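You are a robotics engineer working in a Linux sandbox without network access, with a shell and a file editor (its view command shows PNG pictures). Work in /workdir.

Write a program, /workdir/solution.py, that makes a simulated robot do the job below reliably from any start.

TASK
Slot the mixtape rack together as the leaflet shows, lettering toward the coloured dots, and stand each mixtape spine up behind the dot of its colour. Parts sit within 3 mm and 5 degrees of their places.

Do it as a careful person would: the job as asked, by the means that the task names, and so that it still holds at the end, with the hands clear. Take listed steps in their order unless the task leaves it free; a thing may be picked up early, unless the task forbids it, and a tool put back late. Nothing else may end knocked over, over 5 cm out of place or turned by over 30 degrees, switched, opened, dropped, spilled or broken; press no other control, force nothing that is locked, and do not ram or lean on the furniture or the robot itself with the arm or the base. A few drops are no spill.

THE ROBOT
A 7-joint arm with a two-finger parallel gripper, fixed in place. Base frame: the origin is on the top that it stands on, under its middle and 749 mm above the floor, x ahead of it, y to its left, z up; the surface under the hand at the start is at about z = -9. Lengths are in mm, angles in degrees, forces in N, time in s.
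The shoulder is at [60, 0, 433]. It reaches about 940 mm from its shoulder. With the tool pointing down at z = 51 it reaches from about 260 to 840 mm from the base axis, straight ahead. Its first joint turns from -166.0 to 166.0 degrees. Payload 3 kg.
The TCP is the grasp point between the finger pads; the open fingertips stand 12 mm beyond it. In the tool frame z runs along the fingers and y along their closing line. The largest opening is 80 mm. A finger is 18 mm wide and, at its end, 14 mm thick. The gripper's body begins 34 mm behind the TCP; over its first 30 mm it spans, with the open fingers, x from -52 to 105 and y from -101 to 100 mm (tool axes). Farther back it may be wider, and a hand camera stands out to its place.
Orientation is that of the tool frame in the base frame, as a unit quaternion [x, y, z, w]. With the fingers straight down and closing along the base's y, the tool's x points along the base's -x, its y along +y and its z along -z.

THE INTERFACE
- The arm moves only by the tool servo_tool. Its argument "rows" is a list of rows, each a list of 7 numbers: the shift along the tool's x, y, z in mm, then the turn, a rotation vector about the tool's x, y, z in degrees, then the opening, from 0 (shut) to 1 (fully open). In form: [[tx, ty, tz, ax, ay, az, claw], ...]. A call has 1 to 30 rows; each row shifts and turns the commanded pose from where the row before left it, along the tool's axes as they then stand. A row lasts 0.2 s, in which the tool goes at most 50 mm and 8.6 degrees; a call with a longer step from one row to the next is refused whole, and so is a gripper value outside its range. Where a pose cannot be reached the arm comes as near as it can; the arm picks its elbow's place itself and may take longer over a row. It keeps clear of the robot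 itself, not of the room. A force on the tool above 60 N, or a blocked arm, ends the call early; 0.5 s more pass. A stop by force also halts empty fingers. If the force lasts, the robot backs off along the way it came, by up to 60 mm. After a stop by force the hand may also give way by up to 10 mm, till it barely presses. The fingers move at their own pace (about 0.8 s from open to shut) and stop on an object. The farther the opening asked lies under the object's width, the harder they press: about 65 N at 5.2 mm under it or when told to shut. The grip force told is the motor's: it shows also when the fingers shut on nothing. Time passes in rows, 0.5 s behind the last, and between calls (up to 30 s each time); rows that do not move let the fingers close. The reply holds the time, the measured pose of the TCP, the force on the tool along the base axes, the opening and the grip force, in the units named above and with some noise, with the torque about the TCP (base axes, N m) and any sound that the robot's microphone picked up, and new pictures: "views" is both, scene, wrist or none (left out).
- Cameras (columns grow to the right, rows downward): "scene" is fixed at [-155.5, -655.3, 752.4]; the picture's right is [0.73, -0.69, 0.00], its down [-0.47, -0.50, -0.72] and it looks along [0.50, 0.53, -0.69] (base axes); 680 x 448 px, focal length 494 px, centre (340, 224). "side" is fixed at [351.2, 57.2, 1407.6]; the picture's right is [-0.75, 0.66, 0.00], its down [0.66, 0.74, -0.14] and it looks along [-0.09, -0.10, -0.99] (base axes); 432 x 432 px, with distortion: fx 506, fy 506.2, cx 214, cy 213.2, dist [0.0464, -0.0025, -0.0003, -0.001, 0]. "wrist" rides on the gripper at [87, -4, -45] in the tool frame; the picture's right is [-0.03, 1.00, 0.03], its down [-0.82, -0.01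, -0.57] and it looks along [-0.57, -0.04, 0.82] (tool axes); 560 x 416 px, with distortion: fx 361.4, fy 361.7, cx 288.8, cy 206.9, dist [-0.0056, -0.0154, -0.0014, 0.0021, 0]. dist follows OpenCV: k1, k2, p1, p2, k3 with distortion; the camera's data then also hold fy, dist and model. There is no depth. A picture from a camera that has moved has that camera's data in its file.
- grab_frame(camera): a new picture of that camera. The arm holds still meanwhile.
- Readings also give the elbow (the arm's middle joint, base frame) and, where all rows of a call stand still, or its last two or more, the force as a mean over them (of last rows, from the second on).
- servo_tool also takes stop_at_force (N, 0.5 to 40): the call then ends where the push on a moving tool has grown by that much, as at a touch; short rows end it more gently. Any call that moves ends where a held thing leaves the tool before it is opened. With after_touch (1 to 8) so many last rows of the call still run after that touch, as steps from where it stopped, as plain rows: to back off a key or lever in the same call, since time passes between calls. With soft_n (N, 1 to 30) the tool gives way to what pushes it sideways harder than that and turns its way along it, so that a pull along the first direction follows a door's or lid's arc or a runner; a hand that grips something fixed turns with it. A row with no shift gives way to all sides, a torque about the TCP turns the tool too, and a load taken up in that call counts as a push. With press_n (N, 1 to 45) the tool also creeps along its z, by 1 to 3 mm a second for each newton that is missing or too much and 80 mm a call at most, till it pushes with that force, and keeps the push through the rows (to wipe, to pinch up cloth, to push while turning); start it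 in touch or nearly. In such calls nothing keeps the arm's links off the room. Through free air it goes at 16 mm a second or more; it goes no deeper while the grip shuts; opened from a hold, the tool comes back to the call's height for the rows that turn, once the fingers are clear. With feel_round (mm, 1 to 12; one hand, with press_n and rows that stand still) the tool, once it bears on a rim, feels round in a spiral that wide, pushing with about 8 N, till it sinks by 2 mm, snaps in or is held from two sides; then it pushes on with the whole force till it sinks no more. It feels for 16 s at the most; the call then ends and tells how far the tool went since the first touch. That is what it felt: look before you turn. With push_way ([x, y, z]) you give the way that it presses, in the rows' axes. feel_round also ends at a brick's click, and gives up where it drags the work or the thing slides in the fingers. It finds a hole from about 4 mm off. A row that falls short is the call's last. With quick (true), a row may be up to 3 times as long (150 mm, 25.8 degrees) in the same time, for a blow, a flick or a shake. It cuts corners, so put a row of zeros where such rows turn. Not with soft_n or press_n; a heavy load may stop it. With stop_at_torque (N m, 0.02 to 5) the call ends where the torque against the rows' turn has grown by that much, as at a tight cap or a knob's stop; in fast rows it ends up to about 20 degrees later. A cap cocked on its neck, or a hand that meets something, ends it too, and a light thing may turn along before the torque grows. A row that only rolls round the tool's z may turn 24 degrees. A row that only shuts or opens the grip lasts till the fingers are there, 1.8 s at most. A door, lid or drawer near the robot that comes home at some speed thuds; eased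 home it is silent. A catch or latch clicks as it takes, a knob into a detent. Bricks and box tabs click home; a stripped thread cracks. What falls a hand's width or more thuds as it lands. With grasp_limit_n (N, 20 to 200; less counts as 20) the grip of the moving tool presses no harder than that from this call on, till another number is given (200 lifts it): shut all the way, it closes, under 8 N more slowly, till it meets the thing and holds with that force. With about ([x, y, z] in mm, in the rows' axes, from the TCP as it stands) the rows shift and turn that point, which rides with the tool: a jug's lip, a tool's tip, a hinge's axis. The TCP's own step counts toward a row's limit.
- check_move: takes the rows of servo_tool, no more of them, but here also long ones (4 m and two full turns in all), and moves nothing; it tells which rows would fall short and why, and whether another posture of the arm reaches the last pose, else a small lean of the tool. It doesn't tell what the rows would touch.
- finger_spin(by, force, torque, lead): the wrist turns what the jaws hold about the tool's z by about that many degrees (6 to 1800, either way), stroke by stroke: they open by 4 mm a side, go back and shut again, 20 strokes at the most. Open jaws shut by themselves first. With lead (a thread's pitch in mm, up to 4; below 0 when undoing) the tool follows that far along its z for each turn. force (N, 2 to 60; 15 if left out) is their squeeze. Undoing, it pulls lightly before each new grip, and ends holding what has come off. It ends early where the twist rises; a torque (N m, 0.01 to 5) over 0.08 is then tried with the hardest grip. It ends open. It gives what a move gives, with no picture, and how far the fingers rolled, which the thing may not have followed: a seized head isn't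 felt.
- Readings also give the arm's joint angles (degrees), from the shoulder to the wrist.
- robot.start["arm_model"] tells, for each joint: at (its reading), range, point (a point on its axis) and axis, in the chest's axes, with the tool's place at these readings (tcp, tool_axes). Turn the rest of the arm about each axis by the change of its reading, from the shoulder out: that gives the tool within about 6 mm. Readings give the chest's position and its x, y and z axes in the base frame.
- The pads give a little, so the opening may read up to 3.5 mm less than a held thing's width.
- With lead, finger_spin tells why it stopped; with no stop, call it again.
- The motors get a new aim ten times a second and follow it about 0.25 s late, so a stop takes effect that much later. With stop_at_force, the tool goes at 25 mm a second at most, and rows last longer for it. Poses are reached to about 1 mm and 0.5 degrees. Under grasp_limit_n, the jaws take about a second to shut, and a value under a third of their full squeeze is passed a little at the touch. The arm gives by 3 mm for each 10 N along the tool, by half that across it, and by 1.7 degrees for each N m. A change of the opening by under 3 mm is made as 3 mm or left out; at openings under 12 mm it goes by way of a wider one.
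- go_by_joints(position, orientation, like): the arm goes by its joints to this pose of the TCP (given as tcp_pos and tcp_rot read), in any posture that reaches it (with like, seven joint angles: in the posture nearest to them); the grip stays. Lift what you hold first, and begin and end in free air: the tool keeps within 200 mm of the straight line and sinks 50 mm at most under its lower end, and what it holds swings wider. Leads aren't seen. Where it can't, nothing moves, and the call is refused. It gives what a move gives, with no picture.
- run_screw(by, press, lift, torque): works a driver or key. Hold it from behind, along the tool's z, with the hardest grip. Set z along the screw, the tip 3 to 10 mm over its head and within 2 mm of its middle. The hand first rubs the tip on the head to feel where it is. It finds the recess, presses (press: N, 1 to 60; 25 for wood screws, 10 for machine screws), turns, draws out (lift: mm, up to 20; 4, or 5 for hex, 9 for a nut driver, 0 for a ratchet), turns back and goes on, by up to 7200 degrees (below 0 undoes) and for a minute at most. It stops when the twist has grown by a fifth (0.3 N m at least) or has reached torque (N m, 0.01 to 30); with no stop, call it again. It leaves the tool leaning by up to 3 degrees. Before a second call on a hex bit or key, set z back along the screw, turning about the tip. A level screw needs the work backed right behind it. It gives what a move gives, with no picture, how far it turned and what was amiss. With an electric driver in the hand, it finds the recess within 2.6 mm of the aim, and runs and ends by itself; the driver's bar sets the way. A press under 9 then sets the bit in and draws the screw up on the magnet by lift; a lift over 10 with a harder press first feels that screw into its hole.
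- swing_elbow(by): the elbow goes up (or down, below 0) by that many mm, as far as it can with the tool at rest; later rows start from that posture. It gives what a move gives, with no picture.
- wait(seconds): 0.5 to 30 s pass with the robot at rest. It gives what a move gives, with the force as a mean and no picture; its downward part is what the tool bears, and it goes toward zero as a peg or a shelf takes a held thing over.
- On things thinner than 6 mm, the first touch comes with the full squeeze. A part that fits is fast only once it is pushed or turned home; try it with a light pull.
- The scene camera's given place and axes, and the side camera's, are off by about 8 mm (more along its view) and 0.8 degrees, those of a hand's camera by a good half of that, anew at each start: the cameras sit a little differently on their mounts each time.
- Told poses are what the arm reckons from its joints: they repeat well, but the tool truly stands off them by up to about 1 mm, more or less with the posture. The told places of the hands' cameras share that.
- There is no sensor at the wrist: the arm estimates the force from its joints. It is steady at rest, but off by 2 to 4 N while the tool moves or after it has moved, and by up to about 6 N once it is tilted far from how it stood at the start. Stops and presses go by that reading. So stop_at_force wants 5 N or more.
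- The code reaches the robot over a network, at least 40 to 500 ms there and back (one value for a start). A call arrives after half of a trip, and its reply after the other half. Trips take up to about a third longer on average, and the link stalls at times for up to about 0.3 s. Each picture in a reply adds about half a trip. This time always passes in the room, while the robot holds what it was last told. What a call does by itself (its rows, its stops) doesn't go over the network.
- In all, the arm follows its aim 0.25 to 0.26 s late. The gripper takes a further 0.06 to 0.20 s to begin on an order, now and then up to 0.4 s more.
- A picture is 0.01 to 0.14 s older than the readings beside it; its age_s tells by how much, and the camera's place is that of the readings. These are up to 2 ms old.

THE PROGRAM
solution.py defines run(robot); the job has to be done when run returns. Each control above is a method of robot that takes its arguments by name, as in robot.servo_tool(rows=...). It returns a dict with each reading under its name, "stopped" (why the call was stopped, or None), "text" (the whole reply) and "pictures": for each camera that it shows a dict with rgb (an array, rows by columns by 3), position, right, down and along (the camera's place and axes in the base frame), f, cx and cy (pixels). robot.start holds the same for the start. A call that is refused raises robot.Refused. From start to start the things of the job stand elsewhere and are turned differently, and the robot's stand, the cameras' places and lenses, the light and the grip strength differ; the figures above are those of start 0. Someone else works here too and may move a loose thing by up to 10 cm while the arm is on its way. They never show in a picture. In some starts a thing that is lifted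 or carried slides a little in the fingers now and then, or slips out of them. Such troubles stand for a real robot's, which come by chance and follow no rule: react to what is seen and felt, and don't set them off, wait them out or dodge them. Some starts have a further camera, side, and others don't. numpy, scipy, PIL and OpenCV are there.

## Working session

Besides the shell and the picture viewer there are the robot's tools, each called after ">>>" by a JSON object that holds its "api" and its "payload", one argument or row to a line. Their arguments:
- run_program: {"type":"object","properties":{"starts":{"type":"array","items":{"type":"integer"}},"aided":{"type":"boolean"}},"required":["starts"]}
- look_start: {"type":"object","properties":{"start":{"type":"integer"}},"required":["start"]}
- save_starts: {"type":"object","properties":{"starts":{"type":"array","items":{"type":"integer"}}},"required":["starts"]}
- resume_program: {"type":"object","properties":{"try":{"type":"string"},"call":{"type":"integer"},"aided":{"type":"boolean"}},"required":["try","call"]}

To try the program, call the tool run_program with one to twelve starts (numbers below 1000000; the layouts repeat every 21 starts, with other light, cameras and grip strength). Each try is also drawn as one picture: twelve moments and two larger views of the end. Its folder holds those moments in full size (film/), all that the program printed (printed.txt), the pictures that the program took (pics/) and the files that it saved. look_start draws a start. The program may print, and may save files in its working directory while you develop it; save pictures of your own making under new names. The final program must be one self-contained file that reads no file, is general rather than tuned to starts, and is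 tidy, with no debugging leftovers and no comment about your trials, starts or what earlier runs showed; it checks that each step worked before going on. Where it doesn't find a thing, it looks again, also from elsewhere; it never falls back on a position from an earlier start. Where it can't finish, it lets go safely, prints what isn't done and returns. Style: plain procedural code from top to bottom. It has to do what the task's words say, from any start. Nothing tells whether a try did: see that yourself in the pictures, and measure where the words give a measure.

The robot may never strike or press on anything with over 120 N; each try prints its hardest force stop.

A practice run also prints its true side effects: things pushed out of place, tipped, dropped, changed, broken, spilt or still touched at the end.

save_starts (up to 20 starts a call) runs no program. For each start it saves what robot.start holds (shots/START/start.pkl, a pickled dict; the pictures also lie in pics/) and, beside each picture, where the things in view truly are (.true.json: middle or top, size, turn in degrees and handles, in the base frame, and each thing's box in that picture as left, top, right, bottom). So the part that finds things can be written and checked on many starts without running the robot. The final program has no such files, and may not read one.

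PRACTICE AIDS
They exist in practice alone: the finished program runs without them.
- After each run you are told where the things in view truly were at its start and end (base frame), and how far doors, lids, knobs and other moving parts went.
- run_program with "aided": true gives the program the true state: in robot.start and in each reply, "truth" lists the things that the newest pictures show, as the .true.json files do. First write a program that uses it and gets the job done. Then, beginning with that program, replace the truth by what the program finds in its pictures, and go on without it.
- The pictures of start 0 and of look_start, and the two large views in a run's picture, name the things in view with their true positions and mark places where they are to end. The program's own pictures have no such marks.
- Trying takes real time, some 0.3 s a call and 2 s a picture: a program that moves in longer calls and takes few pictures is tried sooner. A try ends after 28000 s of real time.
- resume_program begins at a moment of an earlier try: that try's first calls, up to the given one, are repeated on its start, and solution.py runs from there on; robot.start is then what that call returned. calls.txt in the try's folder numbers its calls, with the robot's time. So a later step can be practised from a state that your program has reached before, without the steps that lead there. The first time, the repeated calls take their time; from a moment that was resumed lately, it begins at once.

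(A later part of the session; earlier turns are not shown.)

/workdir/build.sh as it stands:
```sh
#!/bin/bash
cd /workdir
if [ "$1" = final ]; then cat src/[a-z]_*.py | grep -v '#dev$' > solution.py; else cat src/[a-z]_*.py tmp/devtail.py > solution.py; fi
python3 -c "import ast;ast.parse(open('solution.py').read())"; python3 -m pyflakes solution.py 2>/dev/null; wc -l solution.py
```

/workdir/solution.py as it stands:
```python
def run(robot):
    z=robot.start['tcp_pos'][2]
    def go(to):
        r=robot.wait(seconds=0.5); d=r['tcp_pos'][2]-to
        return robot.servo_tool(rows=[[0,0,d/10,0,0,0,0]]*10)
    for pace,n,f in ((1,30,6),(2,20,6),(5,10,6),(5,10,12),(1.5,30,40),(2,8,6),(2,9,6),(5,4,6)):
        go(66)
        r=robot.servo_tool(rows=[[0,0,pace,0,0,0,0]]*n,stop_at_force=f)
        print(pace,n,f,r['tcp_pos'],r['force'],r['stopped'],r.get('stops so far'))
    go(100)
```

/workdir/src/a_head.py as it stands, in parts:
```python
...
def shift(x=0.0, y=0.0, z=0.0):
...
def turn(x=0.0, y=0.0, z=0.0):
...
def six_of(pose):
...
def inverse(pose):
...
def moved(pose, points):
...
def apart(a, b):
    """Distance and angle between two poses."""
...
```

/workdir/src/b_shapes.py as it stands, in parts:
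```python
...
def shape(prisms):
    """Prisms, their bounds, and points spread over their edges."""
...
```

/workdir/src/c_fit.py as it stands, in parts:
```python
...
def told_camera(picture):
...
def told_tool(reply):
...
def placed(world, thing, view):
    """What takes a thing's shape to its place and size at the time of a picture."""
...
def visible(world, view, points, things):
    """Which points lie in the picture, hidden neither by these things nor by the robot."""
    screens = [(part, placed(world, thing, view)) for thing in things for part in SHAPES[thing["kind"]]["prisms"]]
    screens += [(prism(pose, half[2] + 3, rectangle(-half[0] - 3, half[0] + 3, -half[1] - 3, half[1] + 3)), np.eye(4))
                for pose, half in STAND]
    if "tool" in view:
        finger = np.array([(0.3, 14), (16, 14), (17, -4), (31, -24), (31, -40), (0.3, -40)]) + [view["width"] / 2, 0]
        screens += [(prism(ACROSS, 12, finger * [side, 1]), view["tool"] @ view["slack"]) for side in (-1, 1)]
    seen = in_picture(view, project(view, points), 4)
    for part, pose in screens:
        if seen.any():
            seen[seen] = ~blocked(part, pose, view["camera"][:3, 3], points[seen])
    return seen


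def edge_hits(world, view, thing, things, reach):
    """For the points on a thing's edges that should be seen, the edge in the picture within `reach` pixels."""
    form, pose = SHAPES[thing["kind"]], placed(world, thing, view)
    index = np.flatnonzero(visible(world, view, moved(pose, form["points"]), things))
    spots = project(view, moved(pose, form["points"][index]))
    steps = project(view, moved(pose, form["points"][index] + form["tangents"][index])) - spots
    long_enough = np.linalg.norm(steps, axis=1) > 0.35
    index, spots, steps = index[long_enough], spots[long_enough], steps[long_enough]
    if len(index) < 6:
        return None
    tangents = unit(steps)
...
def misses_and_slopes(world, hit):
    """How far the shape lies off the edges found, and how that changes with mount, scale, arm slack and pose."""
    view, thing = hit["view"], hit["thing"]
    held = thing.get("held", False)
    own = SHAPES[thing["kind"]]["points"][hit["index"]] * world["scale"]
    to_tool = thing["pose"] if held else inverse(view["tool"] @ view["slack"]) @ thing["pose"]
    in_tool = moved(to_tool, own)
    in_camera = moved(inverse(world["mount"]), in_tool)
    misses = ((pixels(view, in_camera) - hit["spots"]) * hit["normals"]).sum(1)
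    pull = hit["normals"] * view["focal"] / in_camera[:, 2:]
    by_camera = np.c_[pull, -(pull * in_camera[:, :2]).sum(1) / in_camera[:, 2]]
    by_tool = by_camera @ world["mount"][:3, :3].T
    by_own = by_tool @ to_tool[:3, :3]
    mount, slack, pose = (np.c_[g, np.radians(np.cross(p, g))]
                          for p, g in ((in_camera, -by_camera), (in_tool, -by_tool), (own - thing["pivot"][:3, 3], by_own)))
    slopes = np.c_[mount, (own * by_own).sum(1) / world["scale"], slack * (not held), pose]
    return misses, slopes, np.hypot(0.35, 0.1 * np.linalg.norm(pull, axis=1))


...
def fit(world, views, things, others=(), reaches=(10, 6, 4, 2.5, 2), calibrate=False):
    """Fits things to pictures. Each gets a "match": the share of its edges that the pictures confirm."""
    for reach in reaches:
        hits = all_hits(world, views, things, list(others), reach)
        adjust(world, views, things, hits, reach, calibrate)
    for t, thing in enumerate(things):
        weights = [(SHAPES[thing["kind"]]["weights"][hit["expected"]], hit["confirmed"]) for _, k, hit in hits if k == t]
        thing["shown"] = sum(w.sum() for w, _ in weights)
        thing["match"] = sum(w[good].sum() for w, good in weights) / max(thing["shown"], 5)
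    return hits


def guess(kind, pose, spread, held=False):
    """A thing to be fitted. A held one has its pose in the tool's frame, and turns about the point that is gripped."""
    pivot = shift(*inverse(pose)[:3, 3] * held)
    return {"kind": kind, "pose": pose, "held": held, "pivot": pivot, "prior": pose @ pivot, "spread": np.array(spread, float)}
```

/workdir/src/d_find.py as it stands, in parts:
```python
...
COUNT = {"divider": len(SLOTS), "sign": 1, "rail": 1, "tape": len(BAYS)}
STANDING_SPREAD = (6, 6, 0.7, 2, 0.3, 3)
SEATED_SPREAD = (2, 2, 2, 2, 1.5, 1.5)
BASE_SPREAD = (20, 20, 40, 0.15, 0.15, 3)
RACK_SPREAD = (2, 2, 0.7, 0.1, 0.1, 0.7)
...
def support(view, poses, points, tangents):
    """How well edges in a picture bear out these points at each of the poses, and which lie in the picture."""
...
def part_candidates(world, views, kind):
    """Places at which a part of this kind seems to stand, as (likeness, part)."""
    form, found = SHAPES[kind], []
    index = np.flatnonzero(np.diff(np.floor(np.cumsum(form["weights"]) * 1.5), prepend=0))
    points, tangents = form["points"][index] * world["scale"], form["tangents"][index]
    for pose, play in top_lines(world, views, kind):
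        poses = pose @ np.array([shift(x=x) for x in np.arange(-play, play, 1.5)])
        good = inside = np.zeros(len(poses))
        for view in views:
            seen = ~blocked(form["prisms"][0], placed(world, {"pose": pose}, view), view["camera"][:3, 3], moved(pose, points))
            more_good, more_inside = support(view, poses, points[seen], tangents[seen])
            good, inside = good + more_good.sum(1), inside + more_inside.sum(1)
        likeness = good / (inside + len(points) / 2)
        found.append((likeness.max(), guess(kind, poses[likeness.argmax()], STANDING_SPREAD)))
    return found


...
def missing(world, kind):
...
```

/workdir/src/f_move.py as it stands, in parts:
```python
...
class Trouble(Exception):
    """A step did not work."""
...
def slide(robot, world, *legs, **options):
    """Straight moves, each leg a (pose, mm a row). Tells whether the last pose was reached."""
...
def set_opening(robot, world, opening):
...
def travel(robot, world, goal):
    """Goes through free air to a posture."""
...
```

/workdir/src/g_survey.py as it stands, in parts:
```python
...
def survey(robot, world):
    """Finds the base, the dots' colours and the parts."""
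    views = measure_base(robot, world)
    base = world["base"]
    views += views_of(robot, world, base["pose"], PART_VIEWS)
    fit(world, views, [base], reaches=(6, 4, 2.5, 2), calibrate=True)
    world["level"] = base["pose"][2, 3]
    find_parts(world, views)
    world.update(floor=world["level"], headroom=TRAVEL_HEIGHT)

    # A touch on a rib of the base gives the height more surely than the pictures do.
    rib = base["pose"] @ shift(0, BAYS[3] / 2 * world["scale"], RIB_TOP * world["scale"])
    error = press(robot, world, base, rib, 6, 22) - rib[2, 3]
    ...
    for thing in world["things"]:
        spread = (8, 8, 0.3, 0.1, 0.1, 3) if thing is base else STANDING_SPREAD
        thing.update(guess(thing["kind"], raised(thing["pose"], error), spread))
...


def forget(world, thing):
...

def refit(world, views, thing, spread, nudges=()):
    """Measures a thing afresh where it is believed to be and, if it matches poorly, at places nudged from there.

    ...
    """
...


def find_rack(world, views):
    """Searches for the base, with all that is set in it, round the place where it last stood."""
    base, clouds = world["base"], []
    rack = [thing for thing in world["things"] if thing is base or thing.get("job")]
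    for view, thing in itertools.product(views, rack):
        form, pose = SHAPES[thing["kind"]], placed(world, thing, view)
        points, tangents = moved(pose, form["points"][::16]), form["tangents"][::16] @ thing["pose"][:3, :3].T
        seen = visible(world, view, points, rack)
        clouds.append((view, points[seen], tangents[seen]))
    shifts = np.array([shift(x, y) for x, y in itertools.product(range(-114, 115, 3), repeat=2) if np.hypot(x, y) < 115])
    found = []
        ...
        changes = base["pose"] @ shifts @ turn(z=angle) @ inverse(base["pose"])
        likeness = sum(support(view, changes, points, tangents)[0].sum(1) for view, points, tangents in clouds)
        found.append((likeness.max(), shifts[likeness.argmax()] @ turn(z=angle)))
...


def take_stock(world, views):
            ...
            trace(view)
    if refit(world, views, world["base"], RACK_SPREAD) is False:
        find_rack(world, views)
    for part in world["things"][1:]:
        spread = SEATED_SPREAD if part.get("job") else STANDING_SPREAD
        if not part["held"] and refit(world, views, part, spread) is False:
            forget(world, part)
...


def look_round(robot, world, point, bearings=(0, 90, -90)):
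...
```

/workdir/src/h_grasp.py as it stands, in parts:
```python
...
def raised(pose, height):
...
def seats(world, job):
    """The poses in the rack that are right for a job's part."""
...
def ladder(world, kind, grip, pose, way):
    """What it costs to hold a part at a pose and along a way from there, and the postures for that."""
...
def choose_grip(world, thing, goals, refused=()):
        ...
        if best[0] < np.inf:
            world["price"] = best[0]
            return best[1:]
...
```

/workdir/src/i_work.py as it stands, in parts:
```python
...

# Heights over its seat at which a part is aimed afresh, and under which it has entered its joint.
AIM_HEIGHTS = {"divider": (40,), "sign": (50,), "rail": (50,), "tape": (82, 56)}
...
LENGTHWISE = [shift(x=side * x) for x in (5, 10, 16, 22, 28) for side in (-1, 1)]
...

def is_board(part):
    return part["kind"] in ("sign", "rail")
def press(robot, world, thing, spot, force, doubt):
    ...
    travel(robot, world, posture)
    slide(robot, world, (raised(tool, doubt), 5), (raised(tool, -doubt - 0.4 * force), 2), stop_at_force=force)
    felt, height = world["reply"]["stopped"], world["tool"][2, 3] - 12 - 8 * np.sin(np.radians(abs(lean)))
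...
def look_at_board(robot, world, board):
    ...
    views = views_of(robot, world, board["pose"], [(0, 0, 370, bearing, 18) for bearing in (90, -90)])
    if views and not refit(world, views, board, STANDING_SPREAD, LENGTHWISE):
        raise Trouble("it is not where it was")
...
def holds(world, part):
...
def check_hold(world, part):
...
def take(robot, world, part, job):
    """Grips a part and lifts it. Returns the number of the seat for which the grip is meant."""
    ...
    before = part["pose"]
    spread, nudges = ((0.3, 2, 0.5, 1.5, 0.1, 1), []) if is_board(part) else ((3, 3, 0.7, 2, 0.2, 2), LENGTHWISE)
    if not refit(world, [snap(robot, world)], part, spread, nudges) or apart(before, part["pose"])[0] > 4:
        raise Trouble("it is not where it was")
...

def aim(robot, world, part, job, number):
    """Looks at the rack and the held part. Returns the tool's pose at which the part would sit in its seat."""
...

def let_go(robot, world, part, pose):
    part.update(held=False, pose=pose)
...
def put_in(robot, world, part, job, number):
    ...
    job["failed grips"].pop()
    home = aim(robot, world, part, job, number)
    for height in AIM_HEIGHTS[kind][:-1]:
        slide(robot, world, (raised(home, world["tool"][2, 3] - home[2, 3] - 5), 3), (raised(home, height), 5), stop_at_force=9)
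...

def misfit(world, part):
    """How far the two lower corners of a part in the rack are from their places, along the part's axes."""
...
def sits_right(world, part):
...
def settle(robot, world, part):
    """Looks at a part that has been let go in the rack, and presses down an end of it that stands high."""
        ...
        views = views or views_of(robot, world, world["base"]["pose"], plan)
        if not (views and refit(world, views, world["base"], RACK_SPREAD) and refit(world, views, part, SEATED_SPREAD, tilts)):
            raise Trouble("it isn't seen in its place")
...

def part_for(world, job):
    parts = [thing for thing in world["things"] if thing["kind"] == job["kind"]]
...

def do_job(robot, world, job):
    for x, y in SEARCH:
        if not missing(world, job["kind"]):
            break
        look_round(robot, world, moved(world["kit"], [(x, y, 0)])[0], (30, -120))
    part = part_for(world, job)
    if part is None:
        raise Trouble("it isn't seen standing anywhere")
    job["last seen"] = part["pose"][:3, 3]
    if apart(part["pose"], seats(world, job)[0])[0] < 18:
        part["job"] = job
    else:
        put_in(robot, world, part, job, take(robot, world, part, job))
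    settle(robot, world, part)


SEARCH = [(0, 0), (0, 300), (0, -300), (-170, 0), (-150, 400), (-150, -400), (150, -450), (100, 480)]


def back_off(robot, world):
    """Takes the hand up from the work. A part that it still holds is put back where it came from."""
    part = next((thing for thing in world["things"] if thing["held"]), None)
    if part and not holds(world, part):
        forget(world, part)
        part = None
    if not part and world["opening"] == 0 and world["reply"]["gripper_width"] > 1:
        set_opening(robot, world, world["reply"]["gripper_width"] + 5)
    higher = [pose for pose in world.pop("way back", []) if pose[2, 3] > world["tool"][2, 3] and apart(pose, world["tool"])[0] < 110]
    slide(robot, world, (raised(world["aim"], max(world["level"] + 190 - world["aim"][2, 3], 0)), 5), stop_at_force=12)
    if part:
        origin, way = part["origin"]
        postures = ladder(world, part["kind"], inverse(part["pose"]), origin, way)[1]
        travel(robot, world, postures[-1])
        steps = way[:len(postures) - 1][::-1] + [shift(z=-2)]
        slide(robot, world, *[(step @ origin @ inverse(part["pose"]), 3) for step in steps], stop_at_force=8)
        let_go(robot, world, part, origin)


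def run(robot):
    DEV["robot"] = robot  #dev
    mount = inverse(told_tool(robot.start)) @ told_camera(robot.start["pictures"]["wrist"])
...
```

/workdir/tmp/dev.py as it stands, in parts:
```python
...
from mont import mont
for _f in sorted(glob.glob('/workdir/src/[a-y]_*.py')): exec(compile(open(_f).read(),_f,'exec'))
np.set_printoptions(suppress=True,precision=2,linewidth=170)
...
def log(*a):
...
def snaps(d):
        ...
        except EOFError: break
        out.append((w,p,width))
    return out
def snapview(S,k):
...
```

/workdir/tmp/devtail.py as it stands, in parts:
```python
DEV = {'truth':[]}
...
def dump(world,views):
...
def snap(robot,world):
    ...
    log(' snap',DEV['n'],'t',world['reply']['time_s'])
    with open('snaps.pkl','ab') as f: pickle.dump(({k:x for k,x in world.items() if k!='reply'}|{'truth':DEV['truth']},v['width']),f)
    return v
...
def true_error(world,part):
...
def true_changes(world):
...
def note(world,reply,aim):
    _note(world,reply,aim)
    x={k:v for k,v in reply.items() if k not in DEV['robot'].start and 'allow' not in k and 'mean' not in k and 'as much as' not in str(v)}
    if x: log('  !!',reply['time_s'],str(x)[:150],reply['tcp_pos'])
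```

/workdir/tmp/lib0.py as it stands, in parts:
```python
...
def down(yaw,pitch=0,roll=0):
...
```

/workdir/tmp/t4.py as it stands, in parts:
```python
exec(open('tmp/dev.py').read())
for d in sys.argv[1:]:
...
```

View /workdir/tmp/m.png

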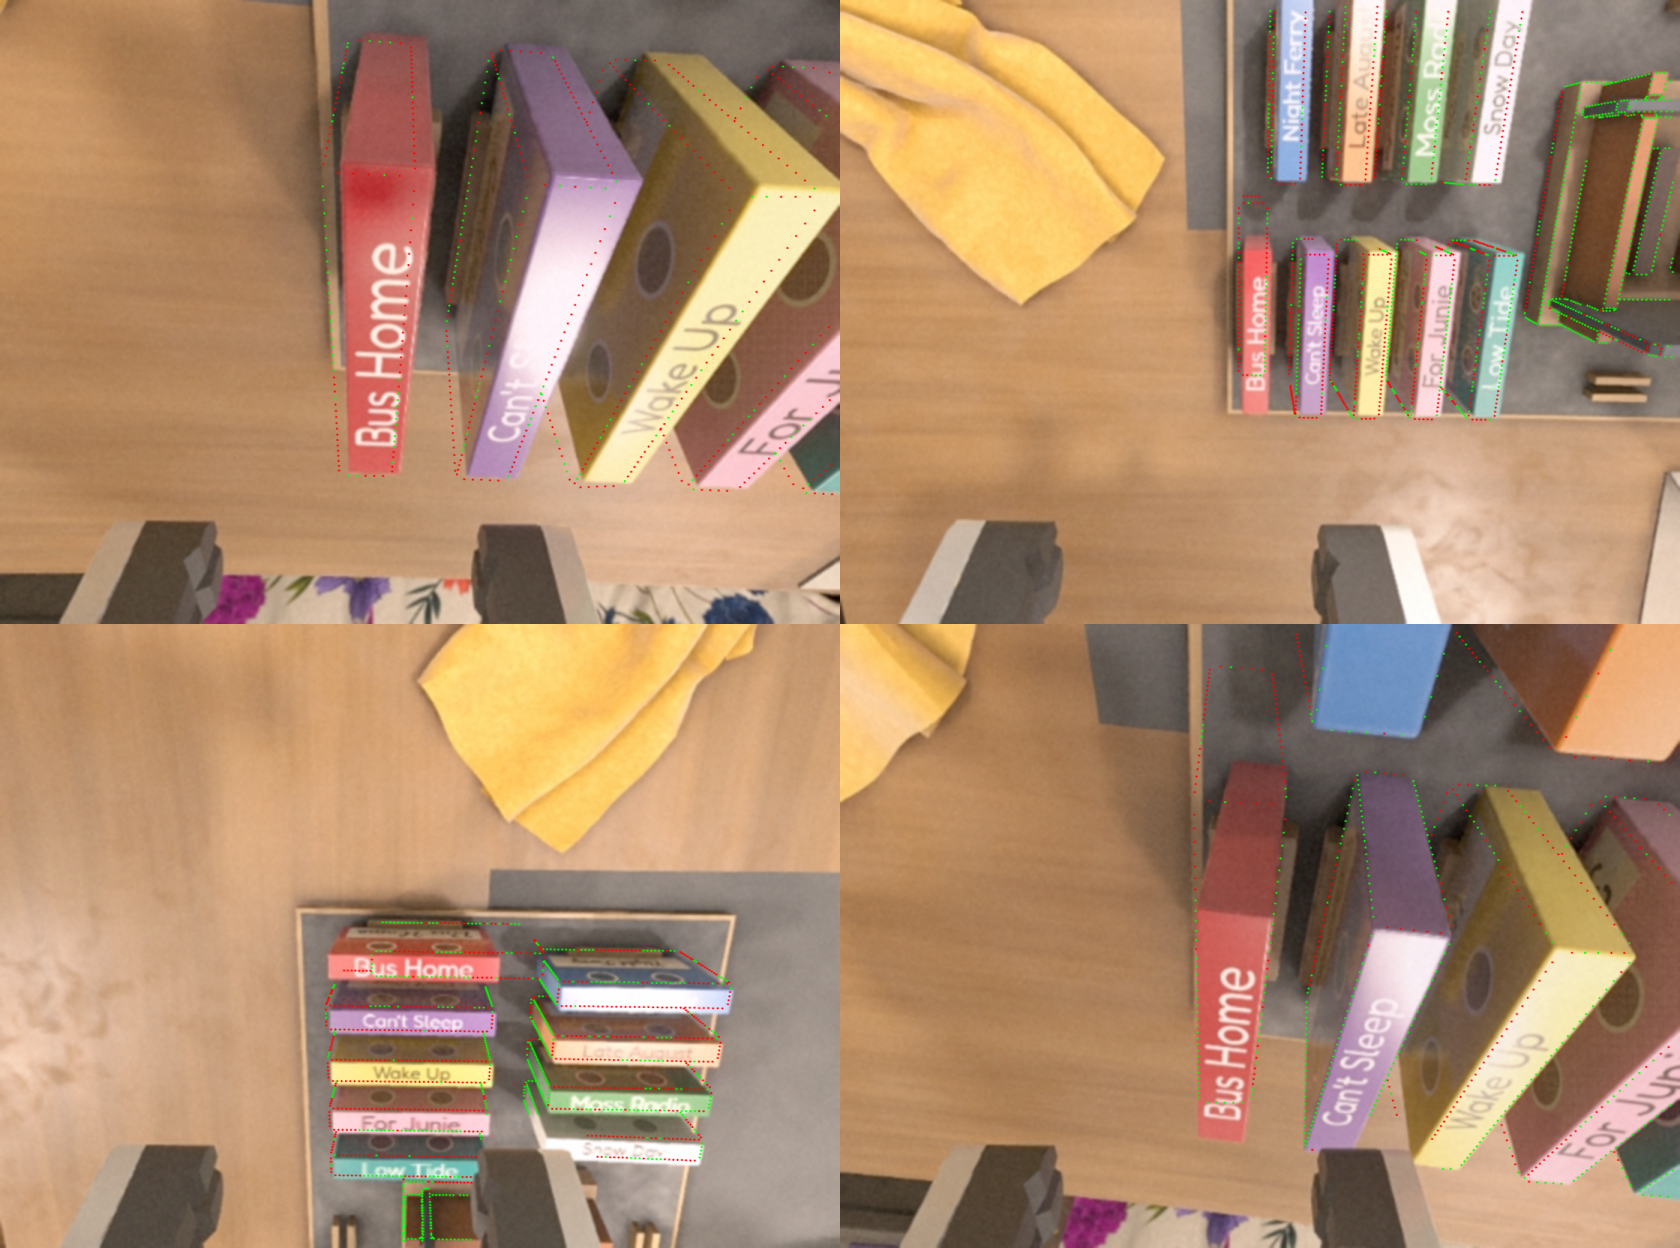

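```bash
cd /workdir; python3 - <<'EOF'
import re
def sub(f,a,b,n=1):
    s=open(f).read(); assert s.count(a)>=1,(f,a); open(f,'w').write(s.replace(a,b) if n==0 else s.replace(a,b,n))
c='src/c_fit.py'
sub(c,'for part in SHAPES[thing["kind"]]["prisms"]]','for part in thing["form"]["prisms"]]')
sub(c,'form, pose = SHAPES[thing["kind"]], placed(world, thing, view)','form, pose = thing["form"], placed(world, thing, view)')
sub(c,'own = SHAPES[thing["kind"]]["points"]','own = thing["form"]["points"]')
sub(c,'weights = [(SHAPES[thing["kind"]]["weights"]','weights = [(thing["form"]["weights"]')
sub(c,'''    return {"kind": kind, "pose": pose, "held": held, "pivot": pivot, "prior": pose @ pivot, "spread": np.array(spread, float)}''',
'''    return {"kind": kind, "form": SHAPES[kind], "pose": pose, "held": held, "pivot": pivot, "prior": pose @ pivot,
            "spread": np.array(spread, float)}''')
d='src/d_find.py'
sub(d,'''STANDING_SPREAD = (6, 6, 0.7, 2, 0.3, 3)
SEATED_SPREAD = (2, 2, 2, 2, 1.5, 1.5)''','''STANDING_SPREAD = {kind: (6, 6, 0.7, 0.15 if kind == "tape" else 2, 0.3, 3) for kind in COUNT}
SEATED_SPREAD = {kind: (2, 1, 0.3, 0.7, 0.3, 1) if kind == "tape" else (2, 2, 2, 2, 1.5, 1.5) for kind in COUNT}''')
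sub(d,'poses[likeness.argmax()], STANDING_SPREAD)','poses[likeness.argmax()], STANDING_SPREAD[kind])')
g='src/g_survey.py'
sub(g,'if thing is base else STANDING_SPREAD','if thing is base else STANDING_SPREAD[thing["kind"]]')
s=open(g).read()
i=s.index('def refit(');j=s.index('def find_rack(')
s=s[:i]+'''def rack_shape(world):
    """The base with all that is set in it, as one shape."""
    back = inverse(placed(world, world["base"], None))
    return shape([dict(part, frame=back @ placed(world, thing, None) @ part["frame"]) for thing in world["things"]
                  if thing is world["base"] or thing.get("job") for part in thing["form"]["prisms"]])


def refit(world, views, thing, spread, nudges=(), least=0.6):
    """Measures a thing afresh where it is believed to be and, if it matches poorly, at places nudged from there.

    Tells whether it was found, or None if the pictures don't show its place. What is set in the base goes with it.
    """
    whole = thing is world["base"]
    rides = [other is thing or bool(whole and other.get("job")) for other in world["things"]]
    others = [other for other, along in zip(world["things"], rides) if not along]
    form, pivot = rack_shape(world) if whole else thing["form"], guess(thing["kind"], thing["pose"], 0, thing["held"])["pivot"]
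    best = None
    for nudge in [np.eye(4), *nudges]:
        trial = dict(guess(thing["kind"], thing["pose"] @ pivot @ nudge @ inverse(pivot), spread, thing["held"]), form=form)
        fit(world, [dict(view) for view in views], [trial], others, (12, 8, 5, 3, 2) if thing["held"] else (7, 4, 3, 2, 2))
        trial["evidence"] = trial["shown"] * (trial["match"] - 0.5)
        if best is None or trial["evidence"] > best["evidence"] + 0.04 * best["shown"] + 0.7:
            best = trial
        if trial["shown"] < 2 or (trial is best and trial["match"] > 0.87 and (thing["held"] or np.allclose(nudge, np.eye(4)))):
            break
    log("  refit", thing["kind"], "held" * thing["held"], six_of(inverse(thing["pose"] @ pivot) @ best["pose"] @ pivot), round(best["match"], 2), round(best["shown"]))  #dev
    if best["match"] < least:
        return None if best["shown"] < 15 else False
    change = best["pose"] @ inverse(thing["pose"])
    for other in itertools.compress(world["things"], rides):
        other["pose"] = change @ other["pose"]
    return True


'''+s[j:]
open(g,'w').write(s)
sub(g,'''    base, clouds = world["base"], []
    rack = [thing for thing in world["things"] if thing is base or thing.get("job")]
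    for view, thing in itertools.product(views, rack):
        form, pose = SHAPES[thing["kind"]], placed(world, thing, view)
        points, tangents = moved(pose, form["points"][::16]), form["tangents"][::16] @ thing["pose"][:3, :3].T
        seen = visible(world, view, points, rack)
        clouds.append((view, points[seen], tangents[seen]))
''','''    base, form = world["base"], rack_shape(world)
    points, tangents = moved(placed(world, base, None), form["points"][::16]), form["tangents"][::16] @ base["pose"][:3, :3].T
    seen = [visible(world, view, points, [dict(base, form=form)]) for view in views]
''')
sub(g,'''sum(support(view, changes, points, tangents)[0].sum(1) for view, points, tangents in clouds)''','''sum(support(view, changes, points[some], tangents[some])[0].sum(1) for view, some in zip(views, seen))''')
sub(g,'''        spread = SEATED_SPREAD if part.get("job") else STANDING_SPREAD
        if not part["held"] and refit(world, views, part, spread) is False:''','''        spread, least = (SEATED_SPREAD, 0.6) if part.get("job") else (STANDING_SPREAD, 0.82)
        if not part["held"] and refit(world, views, part, spread[part["kind"]], least=least) is False:''')
w='src/i_work.py'
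sub(w,'refit(world, views, board, STANDING_SPREAD, LENGTHWISE)','refit(world, views, board, STANDING_SPREAD[board["kind"]], LENGTHWISE)')
sub(w,'refit(world, views, part, SEATED_SPREAD, tilts)','refit(world, views, part, SEATED_SPREAD[part["kind"]], tilts)')
sub('tmp/dev.py',"        out.append((w,p,width))","        [t.update(form=SHAPES[t['kind']]) for t in w['things']];out.append((w,p,width))")
EOF
cat > tmp/t5.py <<'EOF'
exec(open('tmp/dev.py').read())
import copy
for d in ('019_start4','019_start7','019_start9'):
    S=snaps('runs/'+d)
    for k in range(len(S)):
        w,v=snapview(S,k)
        held=[t for t in w['things'] if t['held']]
        if not held: continue
        b=w['base'];p0=b['pose'].copy()
        t=guess('base',p0,RACK_SPREAD);fit(w,[dict(v)],[t],w['things'][1:],(7,4,3,2,2))
        t0=time.time()
        u=dict(guess('base',p0,RACK_SPREAD),form=rack_shape(w));fit(w,[dict(v)],[u],[x for x in w['things'][1:] if not x.get('job')],(7,4,3,2,2))
        print(d,k+1,held[0]['kind'],six_of(inverse(p0)@t['pose'])[[0,1,2,5]].round(1),'%.2f %d'%(t['match'],t['shown']),six_of(inverse(p0)@u['pose'])[[0,1,2,5]].round(1),'%.2f %d %.1fs'%(u['match'],u['shown'],time.time()-t0))
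EOF
python3 tmp/t5.py | grep -v divider
```

```text
019_start4 29 sign [-0.2 -0.7 -0.4 -0.1] 0.98 141 [-0.3 -0.6 -0.6 -0.1] 0.98 240 0.1s
019_start4 30 sign [-0.1 -0.1  0.1  0.1] 0.96 141 [-0.2  0.1 -0.2  0.1] 0.97 240 0.1s
019_start4 35 rail [ 0.5 -0.9 -0.1  0. ] 0.95 141 [ 0.5 -0.6 -0.5  0. ] 0.96 225 0.1s
019_start4 36 rail [ 0.   0.1 -0.1  0.1] 0.93 102 [-0.   0.3 -0.4  0. ] 0.91 148 0.1s
019_start4 39 tape [ 1.3 -0.4  0.5  0.1] 0.97 101 [ 0.4 -0.6  0.3  0.2] 0.82 229 0.1s
019_start4 40 tape [-0.2  0.4 -0.5 -0.1] 0.90 87 [-0.7  0.2 -0.4 -0.1] 0.74 203 0.1s
019_start4 41 tape [ 0.4 -0.5  0.3 -0. ] 0.79 65 [-0.9 -0.7 -0.3 -0. ] 0.69 147 0.1s
019_start4 45 tape [ 1.1  0.   0.2 -0.1] 0.83 68 [-0.3  0.   0.1 -0.1] 0.83 210 0.1s
019_start4 46 tape [0.1 0.5 0.2 0. ] 0.71 42 [-1.3  0.7 -0.2  0.2] 0.70 178 0.1s
019_start4 47 tape [ 0.6 -0.9  0.4  0.1] 0.36 13 [-1.  -0.  -0.3  0. ] 0.70 131 0.1s
019_start4 52 tape [ 1.2 -0.3 -0.1 -0.1] 0.83 63 [ 0.5 -0.2  0.  -0. ] 0.88 211 0.1s
019_start4 53 tape [-0.6  0.1  0.1 -0.1] 0.78 37 [-0.9  0.2  0.3  0.2] 0.81 179 0.1s
019_start4 54 tape [-0.2 -0.1  0.   0.1] 0.28 1 [-0.2  0.3 -0.4  0.2] 0.81 122 0.1s
019_start4 59 tape [ 0.8  0.   0.2 -0.2] 0.84 61 [-0.   0.   0.2 -0.1] 0.83 208 0.1s
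019_start4 60 tape [-0.  -0.2 -0.  -0.1] 0.79 34 [-0.2 -0.1  0.   0.2] 0.76 177 0.1s
019_start4 61 tape [ 0.  0.  0. -0.] 0.00 0 [-0.5  0.1 -0.1  0.3] 0.67 124 0.1s
019_start7 33 sign [-0.7 -0.   0.1  0. ] 0.96 183 [-0.7  0.   0.1 -0. ] 0.89 360 0.1s
019_start7 34 sign [ 0.3  0.2 -0.4  0. ] 0.90 174 [ 0.1  0.1 -0.6  0. ] 0.88 314 0.1s
019_start7 39 rail [-0.5  0.3 -0.1  0.1] 0.85 68 [-0.2  0.4 -0.1 -0.2] 0.90 148 0.1s
019_start7 40 rail [ 0.5  0.3 -0.6  0.1] 0.87 62 [ 1.2  0.2 -0.8 -0.3] 0.87 88 0.1s
019_start7 43 tape [-0.3 -0.4  0.3 -0.1] 0.95 60 [ 0.2 -0.4  0.4  0. ] 0.74 167 0.1s
019_start7 44 tape [ 0.7  0.5 -0.4  0.2] 0.86 18 [ 0.1  0.7 -1.1  0.2] 0.67 139 0.1s
019_start7 45 tape [0. 0. 0. 0.] 0.00 0 [-2.6  0.3 -2.  -0.8] 0.62 94 0.1s
019_start7 50 tape [ 0.1  0.3  0.3 -0. ] 0.93 60 [-0.2 -0.1 -0.7  0.3] 0.77 172 0.1s
019_start7 51 tape [ 0.7  0.3 -0.3  0.1] 0.89 18 [-0.4  0.2 -1.5  0.2] 0.63 134 0.1s
019_start7 52 tape [0. 0. 0. 0.] 0.00 0 [-2.7  0.8 -1.8 -0.5] 0.59 91 0.1s
019_start7 57 tape [0.1 0.2 0.4 0. ] 0.94 59 [-0.3 -0.2 -0.7  0.2] 0.68 178 0.1s
019_start7 58 tape [ 0.2  0.4 -0.3  0.1] 0.88 18 [-0.6  0.  -1.4  0.2] 0.63 133 0.1s
019_start7 59 tape [ 0.  0.  0. -0.] 0.00 0 [-2.3  0.7 -1.7 -0.6] 0.61 89 0.1s
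019_start9 29 sign [ 0.2  0.2 -0.6 -0. ] 0.92 137 [ 0.1  0.2 -0.3  0. ] 0.94 280 0.1s
019_start9 30 sign [-0.2 -0.4 -0.2  0. ] 0.89 165 [-0.4 -0.5 -0.2  0. ] 0.93 285 0.1s
019_start9 35 rail [ 0.3  0.2 -0.3  0. ] 0.89 184 [ 0.4  0.2 -0.1  0.1] 0.93 282 0.1s
019_start9 36 rail [ 0.1 -0.2  0.3 -0. ] 0.87 121 [ 0.1 -0.3  0.2  0.1] 0.89 165 0.1s
019_start9 40 tape [-0.  -0.3 -0.1  0.1] 0.89 135 [-0.3 -0.1  0.3 -0.1] 0.93 275 0.1s
019_start9 41 tape [ 0.1 -0.1  0.1 -0. ] 0.89 110 [-0.4  0.3  0.8 -0.3] 0.88 239 0.1s
019_start9 42 tape [ 0.   0.1 -0.3  0. ] 0.86 93 [-0.5  0.4  0.4 -0.3] 0.82 198 0.1s
019_start9 45 tape [-0.2  0.2  0.4 -0. ] 0.85 137 [-0.4  0.4  0.5 -0.2] 0.82 330 0.1s
019_start9 46 tape [ 0.2  0.1 -0.   0. ] 0.81 122 [ 0.2  0.1 -0.1 -0.1] 0.82 282 0.1s
019_start9 47 tape [ 0.1 -0.  -0.1  0.1] 0.85 106 [-0.2  0.1  0.1 -0.2] 0.81 253 0.1s
019_start9 48 tape [-0.  -0.1  0.  -0. ] 0.87 106 [-0.2 -0.   0.1 -0.3] 0.81 250 0.1s
```

```bash
cd /workdir; cat > tmp/ed.py <<'EOF'
def sub(f,a,b):
    import glob
    f=glob.glob('/workdir/src/'+f+'_*.py')[0] if len(f)==1 else f
    s=open(f).read(); assert s.count(a)==1,(f,a,s.count(a)); open(f,'w').write(s.replace(a,b))
def between(f,a,b,new):
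    import glob
    f=glob.glob('/workdir/src/'+f+'_*.py')[0] if len(f)==1 else f
    s=open(f).read();i=s.index(a);j=s.index(b,i) if b else len(s);open(f,'w').write(s[:i]+new+s[j:])
EOF
python3 - <<'EOF'
exec(open('/workdir/tmp/ed.py').read())
between('i','# Heights over its seat','def is_board','''# Heights over its seat at which a part is aimed a last time, and under which it has entered its joint.
AIM_HEIGHT = {"divider": 40, "sign": 50, "rail": 50, "tape": 58}
ENTERED = {"divider": 17, "sign": 26, "rail": 26, "tape": 8}
BOARD_PROBES = [(x, 0) for x in (0, 4, -4, 8, -8, 12, -12)]
PROBES = {"divider": [(0, 0), (0, 0.8), (0, -0.8), (1.8, 0), (-1.8, 0), (0, 1.6), (0, -1.6)],
          "sign": BOARD_PROBES, "rail": BOARD_PROBES, "tape": [(0, 0), (0, 0), (1.5, 0), (-1.5, 0), (4, 0), (-4, 0)]}
LENGTHWISE = [shift(x=side * x) for x in (5, 10, 16, 22, 28) for side in (-1, 1)]
AROUND = [shift(x, y) for x in (0, -4, 4) for y in (0, -3, 3, -6, 6)][1:]
SLIDES = [shift(x, 0, z) @ turn(y=pitch) for pitch in (0, -4, 4) for z in (0, -3, -6, -9) for x in (0, -3, 3, -7, 7)]


''')
sub('i','''(raised(tool, -doubt - 0.4 * force), 2), stop_at_force=force)''','''(raised(tool, -doubt - 0.4 * force), 1), stop_at_force=force)''')
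sub('i','''    spread, nudges = ((0.3, 2, 0.5, 1.5, 0.1, 1), []) if is_board(part) else ((3, 3, 0.7, 2, 0.2, 2), LENGTHWISE)
    if not refit(world, [snap(robot, world)], part, spread, nudges) or apart(before, part["pose"])[0] > 4:''',
'''    spread, nudges = ((0.3, 2, 0.5, 1.5, 0.1, 1), AROUND[:4]) if is_board(part) else (STANDING_SPREAD[kind], AROUND + LENGTHWISE)
    if not refit(world, [snap(robot, world)], part, spread, nudges, 0.7) or apart(before, part["pose"])[0] > 7:''')
between('i','def aim(','def let_go','''def aim(robot, world, part, job, number, at_rack=True):
    """Looks at the held part and the rack. Returns the tool's pose at which the part would sit in its seat."""
    check_hold(world, part)
    view = snap(robot, world)
    if is_board(part):
        refit(world, [view], part, (0.01, 0.5, 0.6, 0.15, 0.4, 0.15), [shift(y=0.8), shift(y=-0.8)] + SLIDES[::5])
    else:
        refit(world, [view], part, (1.5, 0.5, 1.5, 0.2, 1.5, 0.2), SLIDES)
    true_error(world, part)  #dev
    if at_rack and not refit(world, [view], world["base"], RACK_SPREAD, AROUND):
        raise Trouble("the rack is not where it was")
    return seats(world, job)[number] @ inverse(part["pose"])


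def push_home(robot, world, kind, home):
    """Lowers the held part into its seat, gently till it has entered its joint. Returns how far it stays above."""
    legs = [(raised(home, AIM_HEIGHT[kind] - 3), 2), (raised(home, ENTERED[kind] + 14), 2), (raised(home, -2), 1.2)]
    slide(robot, world, *legs, stop_at_force=9)
    left = world["tool"][2, 3] - home[2, 3]
    log("  end", six_of(inverse(home) @ world["tool"]), world["reply"]["stopped"], world["reply"]["force"])  #dev
    for force in (15,) * int(left > 1.5) if kind == "tape" else (20, 30, 40):
        if left > ENTERED[kind] or (force > 20 and left < 1):
            break
        slide(robot, world, (raised(home, -3 - 0.35 * force), 1), stop_at_force=force)
        left = world["tool"][2, 3] - home[2, 3]
        log("  pressed", force, six_of(inverse(home) @ world["tool"]), world["reply"]["stopped"], world["reply"]["force"])  #dev
    return left


''')
between('i','''    home = aim(robot, world, part, job, number)
    for height''','def misfit','''    clear_of_sign = shift(*world["base"]["pose"][:3, 0] * -6 * (kind == "tape"))
    for probe in PROBES[kind]:
        home = aim(robot, world, part, job, number)
        top = world["tool"][2, 3] - home[2, 3]
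        slide(robot, world, (clear_of_sign @ raised(home, top), 3), (clear_of_sign @ raised(home, AIM_HEIGHT[kind]), 5),
              stop_at_force=9)
        home = aim(robot, world, part, job, number, kind != "tape") @ part["pose"] @ shift(*probe) @ inverse(part["pose"])
        left = push_home(robot, world, kind, home)
        check_hold(world, part)
        if left < ENTERED[kind] - 5:
            part["job"] = job
            return let_go(robot, world, part, raised(seats(world, job)[number], max(left, 0)))
        slide(robot, world, (raised(world["aim"], top - left), 5), stop_at_force=12)
    raise Trouble("it does not go in")


''')
sub('i','''refit(world, views, world["base"], RACK_SPREAD) and refit''','''refit(world, views, world["base"], RACK_SPREAD, AROUND) and refit''')
between('i','def do_job(',None,'''def do_job(robot, world, job):
    for x, y in SEARCH:
        if not missing(world, job["kind"]):
            break
        look_round(robot, world, moved(world["kit"], [(x, y, 0)])[0], (30, -120))
    part = part_for(world, job)
    if part is None:
        raise Trouble("it isn't seen standing anywhere")
    part["job"] = job if apart(part["pose"], seats(world, job)[0])[0] < 18 else None
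    if not part["job"] or (job["kind"] == "tape" and not sits_right(world, part)):
        put_in(robot, world, part, job, take(robot, world, part, job))
    settle(robot, world, part)


def rise(robot, world):
    """Takes the hand up from the work, by the way that it came down."""
    legs = [(pose, 4) for pose in world.pop("way back", [])
            if pose[2, 3] > world["tool"][2, 3] and apart(pose, world["tool"])[0] < 110]
    last = legs[-1][0] if legs else world["aim"]
    slide(robot, world, *legs, (raised(last, max(world["floor"] + 230 - last[2, 3], 0)), 5), stop_at_force=12)


def back_off(robot, world):
    """Frees the hand and takes it up. A part that it still holds is put back where it came from."""
    part = next((thing for thing in world["things"] if thing["held"]), None)
    if part and holds(world, part):
        origin, way = part["origin"]
        tools = [step @ origin @ inverse(part["pose"]) for step in way[::-1] + [shift(z=-2)]]
        if np.linalg.norm((tools[-1] - world["tool"])[:2, 3]) > 50:
            rise(robot, world)
            postures = ladder(world, part["kind"], inverse(part["pose"]), origin, way)[1]
            if len(postures) < 4:
                raise Trouble("it can't be put back")
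            travel(robot, world, postures[-1])
        slide(robot, world, *[(tool, 2) for tool in tools if tool[2, 3] < world["tool"][2, 3]], (tools[-1], 2), stop_at_force=8)
        let_go(robot, world, part, origin)
    elif part:
        forget(world, part)
    if world["opening"] == 0 and world["reply"]["gripper_width"] > 1:
        set_opening(robot, world, min(world["reply"]["gripper_width"] + 5, 80))
    rise(robot, world)


def work_at(robot, world, job):
    """Tries a job till it is done, with a fresh look round after each trouble. Tells whether it is done."""
    for _ in range(6):
        try:
            if "trouble at" in world:
                back_off(robot, world)
                look_round(robot, world, world.pop("trouble at"))
                true_changes(world)  #dev
            do_job(robot, world, job)
            return True
        except (Trouble, robot.Refused) as trouble:
            print(f"{job['name']}: {trouble}")
            log("TROUBLE", job["name"], trouble, six_of(world["tool"]))  #dev
            if "standing" in str(trouble) or _ == 2: raise SystemError  #dev
            world.setdefault("trouble at", world["tool"][:3, 3])
    return False


def run(robot):
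    DEV["robot"] = robot  #dev
    mount = inverse(told_tool(robot.start)) @ told_camera(robot.start["pictures"]["wrist"])
    world = {"told_mount": mount, "mount": mount, "scale": 0.97, "things": [], "floor": 300, "headroom": 0, "opening": 80}
    places = [("divider", f"divider {number}", (0, y)) for number, y in enumerate(SLOTS, 1)]
    places += [("sign", "the sign", (NOTCH_X, 0)), ("rail", "the front rail", (-NOTCH_X, 0))]
    places += [("tape", f"the mixtape for dot {number}", (0, y)) for number, y in enumerate(BAYS, 1)]
    jobs = [{"kind": kind, "name": name, "at": at, "failed grips": []} for kind, name, at in places]
    note(world, robot.start, told_tool(robot.start))
    slide(robot, world, (raised(world["aim"], max(380 - world["aim"][2, 3], 0)), 30))
    survey(robot, world)
    for job in jobs:
        work_at(robot, world, job)
    rise(robot, world)
    print("done")
''')
sub('i','''def part_for(''','''# Places round the base at which to look for a part that is missing.
SEARCH = [(0, 0), (0, 300), (0, -300), (-170, 0), (-150, 400), (-150, -400), (150, -450), (100, 480)]


def part_for(''')
sub('h','world["price"] = best[0]','world["price"] = best[0]  #dev')
sub('g','refit(world, views, world["base"], RACK_SPREAD) is False','refit(world, views, world["base"], RACK_SPREAD, AROUND) is False')
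sub('tmp/devtail.py',"and 'allow' not in k","and k!='stops so far' and 'allow' not in k")
sub('tmp/devtail.py',"pickle.dump(({k:x for k,x in world.items() if k!='reply'}|{'truth':DEV['truth']},v['width']),f)","T=[{k:x for k,x in t.items() if k not in('form','spine')} for t in world['things']];pickle.dump(({k:x for k,x in world.items() if k!='reply'}|{'truth':DEV['truth'],'things':T,'base':T[0] if T else None},v['width']),f)")
open('/workdir/tmp/devtail.py','a').write('''
_run=run
def run(robot):
    import time
    t=time.time()
    try: _run(robot)
    except SystemError: print('gave up')
    r=robot.grab_frame(camera='scene')
    import pickle;pickle.dump(r.get('truth'),open('end.pkl','wb'));log('END real',round(time.time()-t),'cpu',round(time.process_time()))
''')
EOF
./build.sh
```

```text
1433 solution.py
```

>>> {"api": "run_program", "payload": {
  "starts": [4,9],
  "aided": true
}}

```text
start 4: the program ran to its end; ended at 903 s after 392 calls; force stops 0; side effects: none; picture: runs/021_start4/film.png
truly, at the start (base frame, mm): rack divider middle [238.0, -577.0, 31.0], turned -7.0 degrees; rack divider middle [244.0, -529.0, 31.0], turned -7.0 degrees; rack divider middle [250.0, -482.0, 31.0], turned -7.0 degrees; rack divider middle [256.0, -435.0, 31.0], turned -7.0 degrees; front rail middle [414.0, -220.0, 18.0], turned -106.0 degrees; rack sign middle [154.0, -188.0, 50.0], turned -97.0 degrees; red mixtape middle [257.0, 188.0, 35.0], turned -7.0 degrees; orange mixtape middle [398.0, 114.0, 35.0], turned -7.0 degrees; yellow mixtape middle [247.0, 113.0, 35.0], turned -7.0 degrees; green mixtape middle [393.0, 76.0, 35.0], turned -7.0 degrees; teal mixtape middle [238.0, 38.0, 35.0], turned 173.0 degrees; blue mixtape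 middle [402.0, 151.0, 35.0], turned -7.0 degrees; purple mixtape middle [252.0, 151.0, 35.0], turned -7.0 degrees; pink mixtape middle [252.0, 75.0, 35.0], turned -7.0 degrees; white mixtape middle [389.0, 39.0, 35.0], turned -7.0 degrees; tape rack base middle [284.0, -204.0, 17.0], turned 83.0 degrees
truly, at the end (base frame, mm): rack divider middle [304.0, -38.0, 36.0], turned -7.0 degrees; rack divider middle [290.0, -148.0, 36.0], turned -7.0 degrees; rack divider middle [277.0, -259.0, 36.0], turned -7.0 degrees; rack divider middle [263.0, -369.0, 36.0], turned -7.0 degrees; front rail middle [344.0, -211.0, 48.0], turned -97.0 degrees; rack sign middle [224.0, -196.0, 81.0], turned 83.0 degrees; red mixtape middle [266.0, -348.0, 56.0], turned -7.0 degrees; orange mixtape middle [275.0, -279.0, 57.0], turned -7.0 degrees; yellow mixtape middle [269.0, -314.0, 57.0], turned 174.0 degrees; green mixtape middle [280.0, -238.0, 58.0], turned 172.0 degrees; teal mixtape middle [284.0, -203.0, 57.0], turned 172.0 degrees; blue mixtape middle [289.0, -169.0, 57.0], turned -7.0 degrees; purple mixtape middle [293.0, -127.0, 57.0], turned -8.0 degrees; pink mixtape middle [297.0, -93.0, 57.0], turned -8.0 degrees; white mixtape middle [302.0, -58.0, 56.0], turned -7.0 degrees; tape rack base middle [283.0, -203.0, 17.0], turned 83.0 degrees
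divider 2: the fingers don't hold it
the mixtape for dot 5: the fingers don't hold it
done

start 9: the program ran to its end; ended at 442 s after 167 calls; force stops 0; side effects: none; picture: runs/021_start9/film.png
truly, at the start (base frame, mm): rack divider middle [274.0, 185.0, 35.0], turned -168.0 degrees; rack divider middle [284.0, 139.0, 35.0], turned -168.0 degrees; rack divider middle [294.0, 92.0, 35.0], turned -168.0 degrees; rack divider middle [304.0, 45.0, 35.0], turned -168.0 degrees; front rail middle [225.0, -211.0, 22.0], turned 102.0 degrees; rack sign middle [482.0, -156.0, 54.0], turned 102.0 degrees; red mixtape middle [508.0, -546.0, 39.0], turned -168.0 degrees; orange mixtape middle [350.0, -522.0, 39.0], turned -168.0 degrees; yellow mixtape middle [492.0, -472.0, 39.0], turned -168.0 degrees; green mixtape middle [333.0, -487.0, 39.0], turned -168.0 degrees; teal mixtape middle [476.0, -398.0, 39.0], turned -168.0 degrees; blue mixtape middle [358.0, -559.0, 39.0], turned -168.0 degrees; purple mixtape middle [500.0, -509.0, 39.0], turned -168.0 degrees; pink mixtape middle [484.0, -435.0, 39.0], turned -168.0 degrees; white mixtape middle [334.0, -448.0, 39.0], turned -168.0 degrees; tape rack base middle [353.0, -183.0, 21.0], turned -78.0 degrees
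truly, at the end (base frame, mm): rack divider middle [389.0, -347.0, 40.0], turned -168.0 degrees; rack divider middle [365.0, -238.0, 40.0], turned -168.0 degrees; rack divider middle [341.0, -129.0, 40.0], turned -168.0 degrees; rack divider middle [318.0, -20.0, 40.0], turned -168.0 degrees; front rail middle [271.0, -205.0, 22.0], turned 102.0 degrees; rack sign middle [413.0, -171.0, 84.0], turned -78.0 degrees; red mixtape middle [508.0, -546.0, 39.0], turned -168.0 degrees; orange mixtape middle [350.0, -522.0, 39.0], turned -168.0 degrees; yellow mixtape middle [492.0, -472.0, 39.0], turned -168.0 degrees; green mixtape middle [333.0, -487.0, 39.0], turned -168.0 degrees; teal mixtape middle [476.0, -398.0, 39.0], turned -168.0 degrees; blue mixtape middle [358.0, -559.0, 39.0], turned -168.0 degrees; purple mixtape middle [500.0, -509.0, 39.0], turned -168.0 degrees; pink mixtape middle [484.0, -435.0, 39.0], turned -168.0 degrees; white mixtape middle [334.0, -448.0, 39.0], turned -168.0 degrees; tape rack base middle [353.0, -183.0, 21.0], turned -78.0 degrees
the front rail: the arm was stopped on its way (the held thing left the tool; the commanded pose is now the measured one)
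the front rail: no grip reaches both the part and its place
the front rail: no grip reaches both the part and its place
gave up
```

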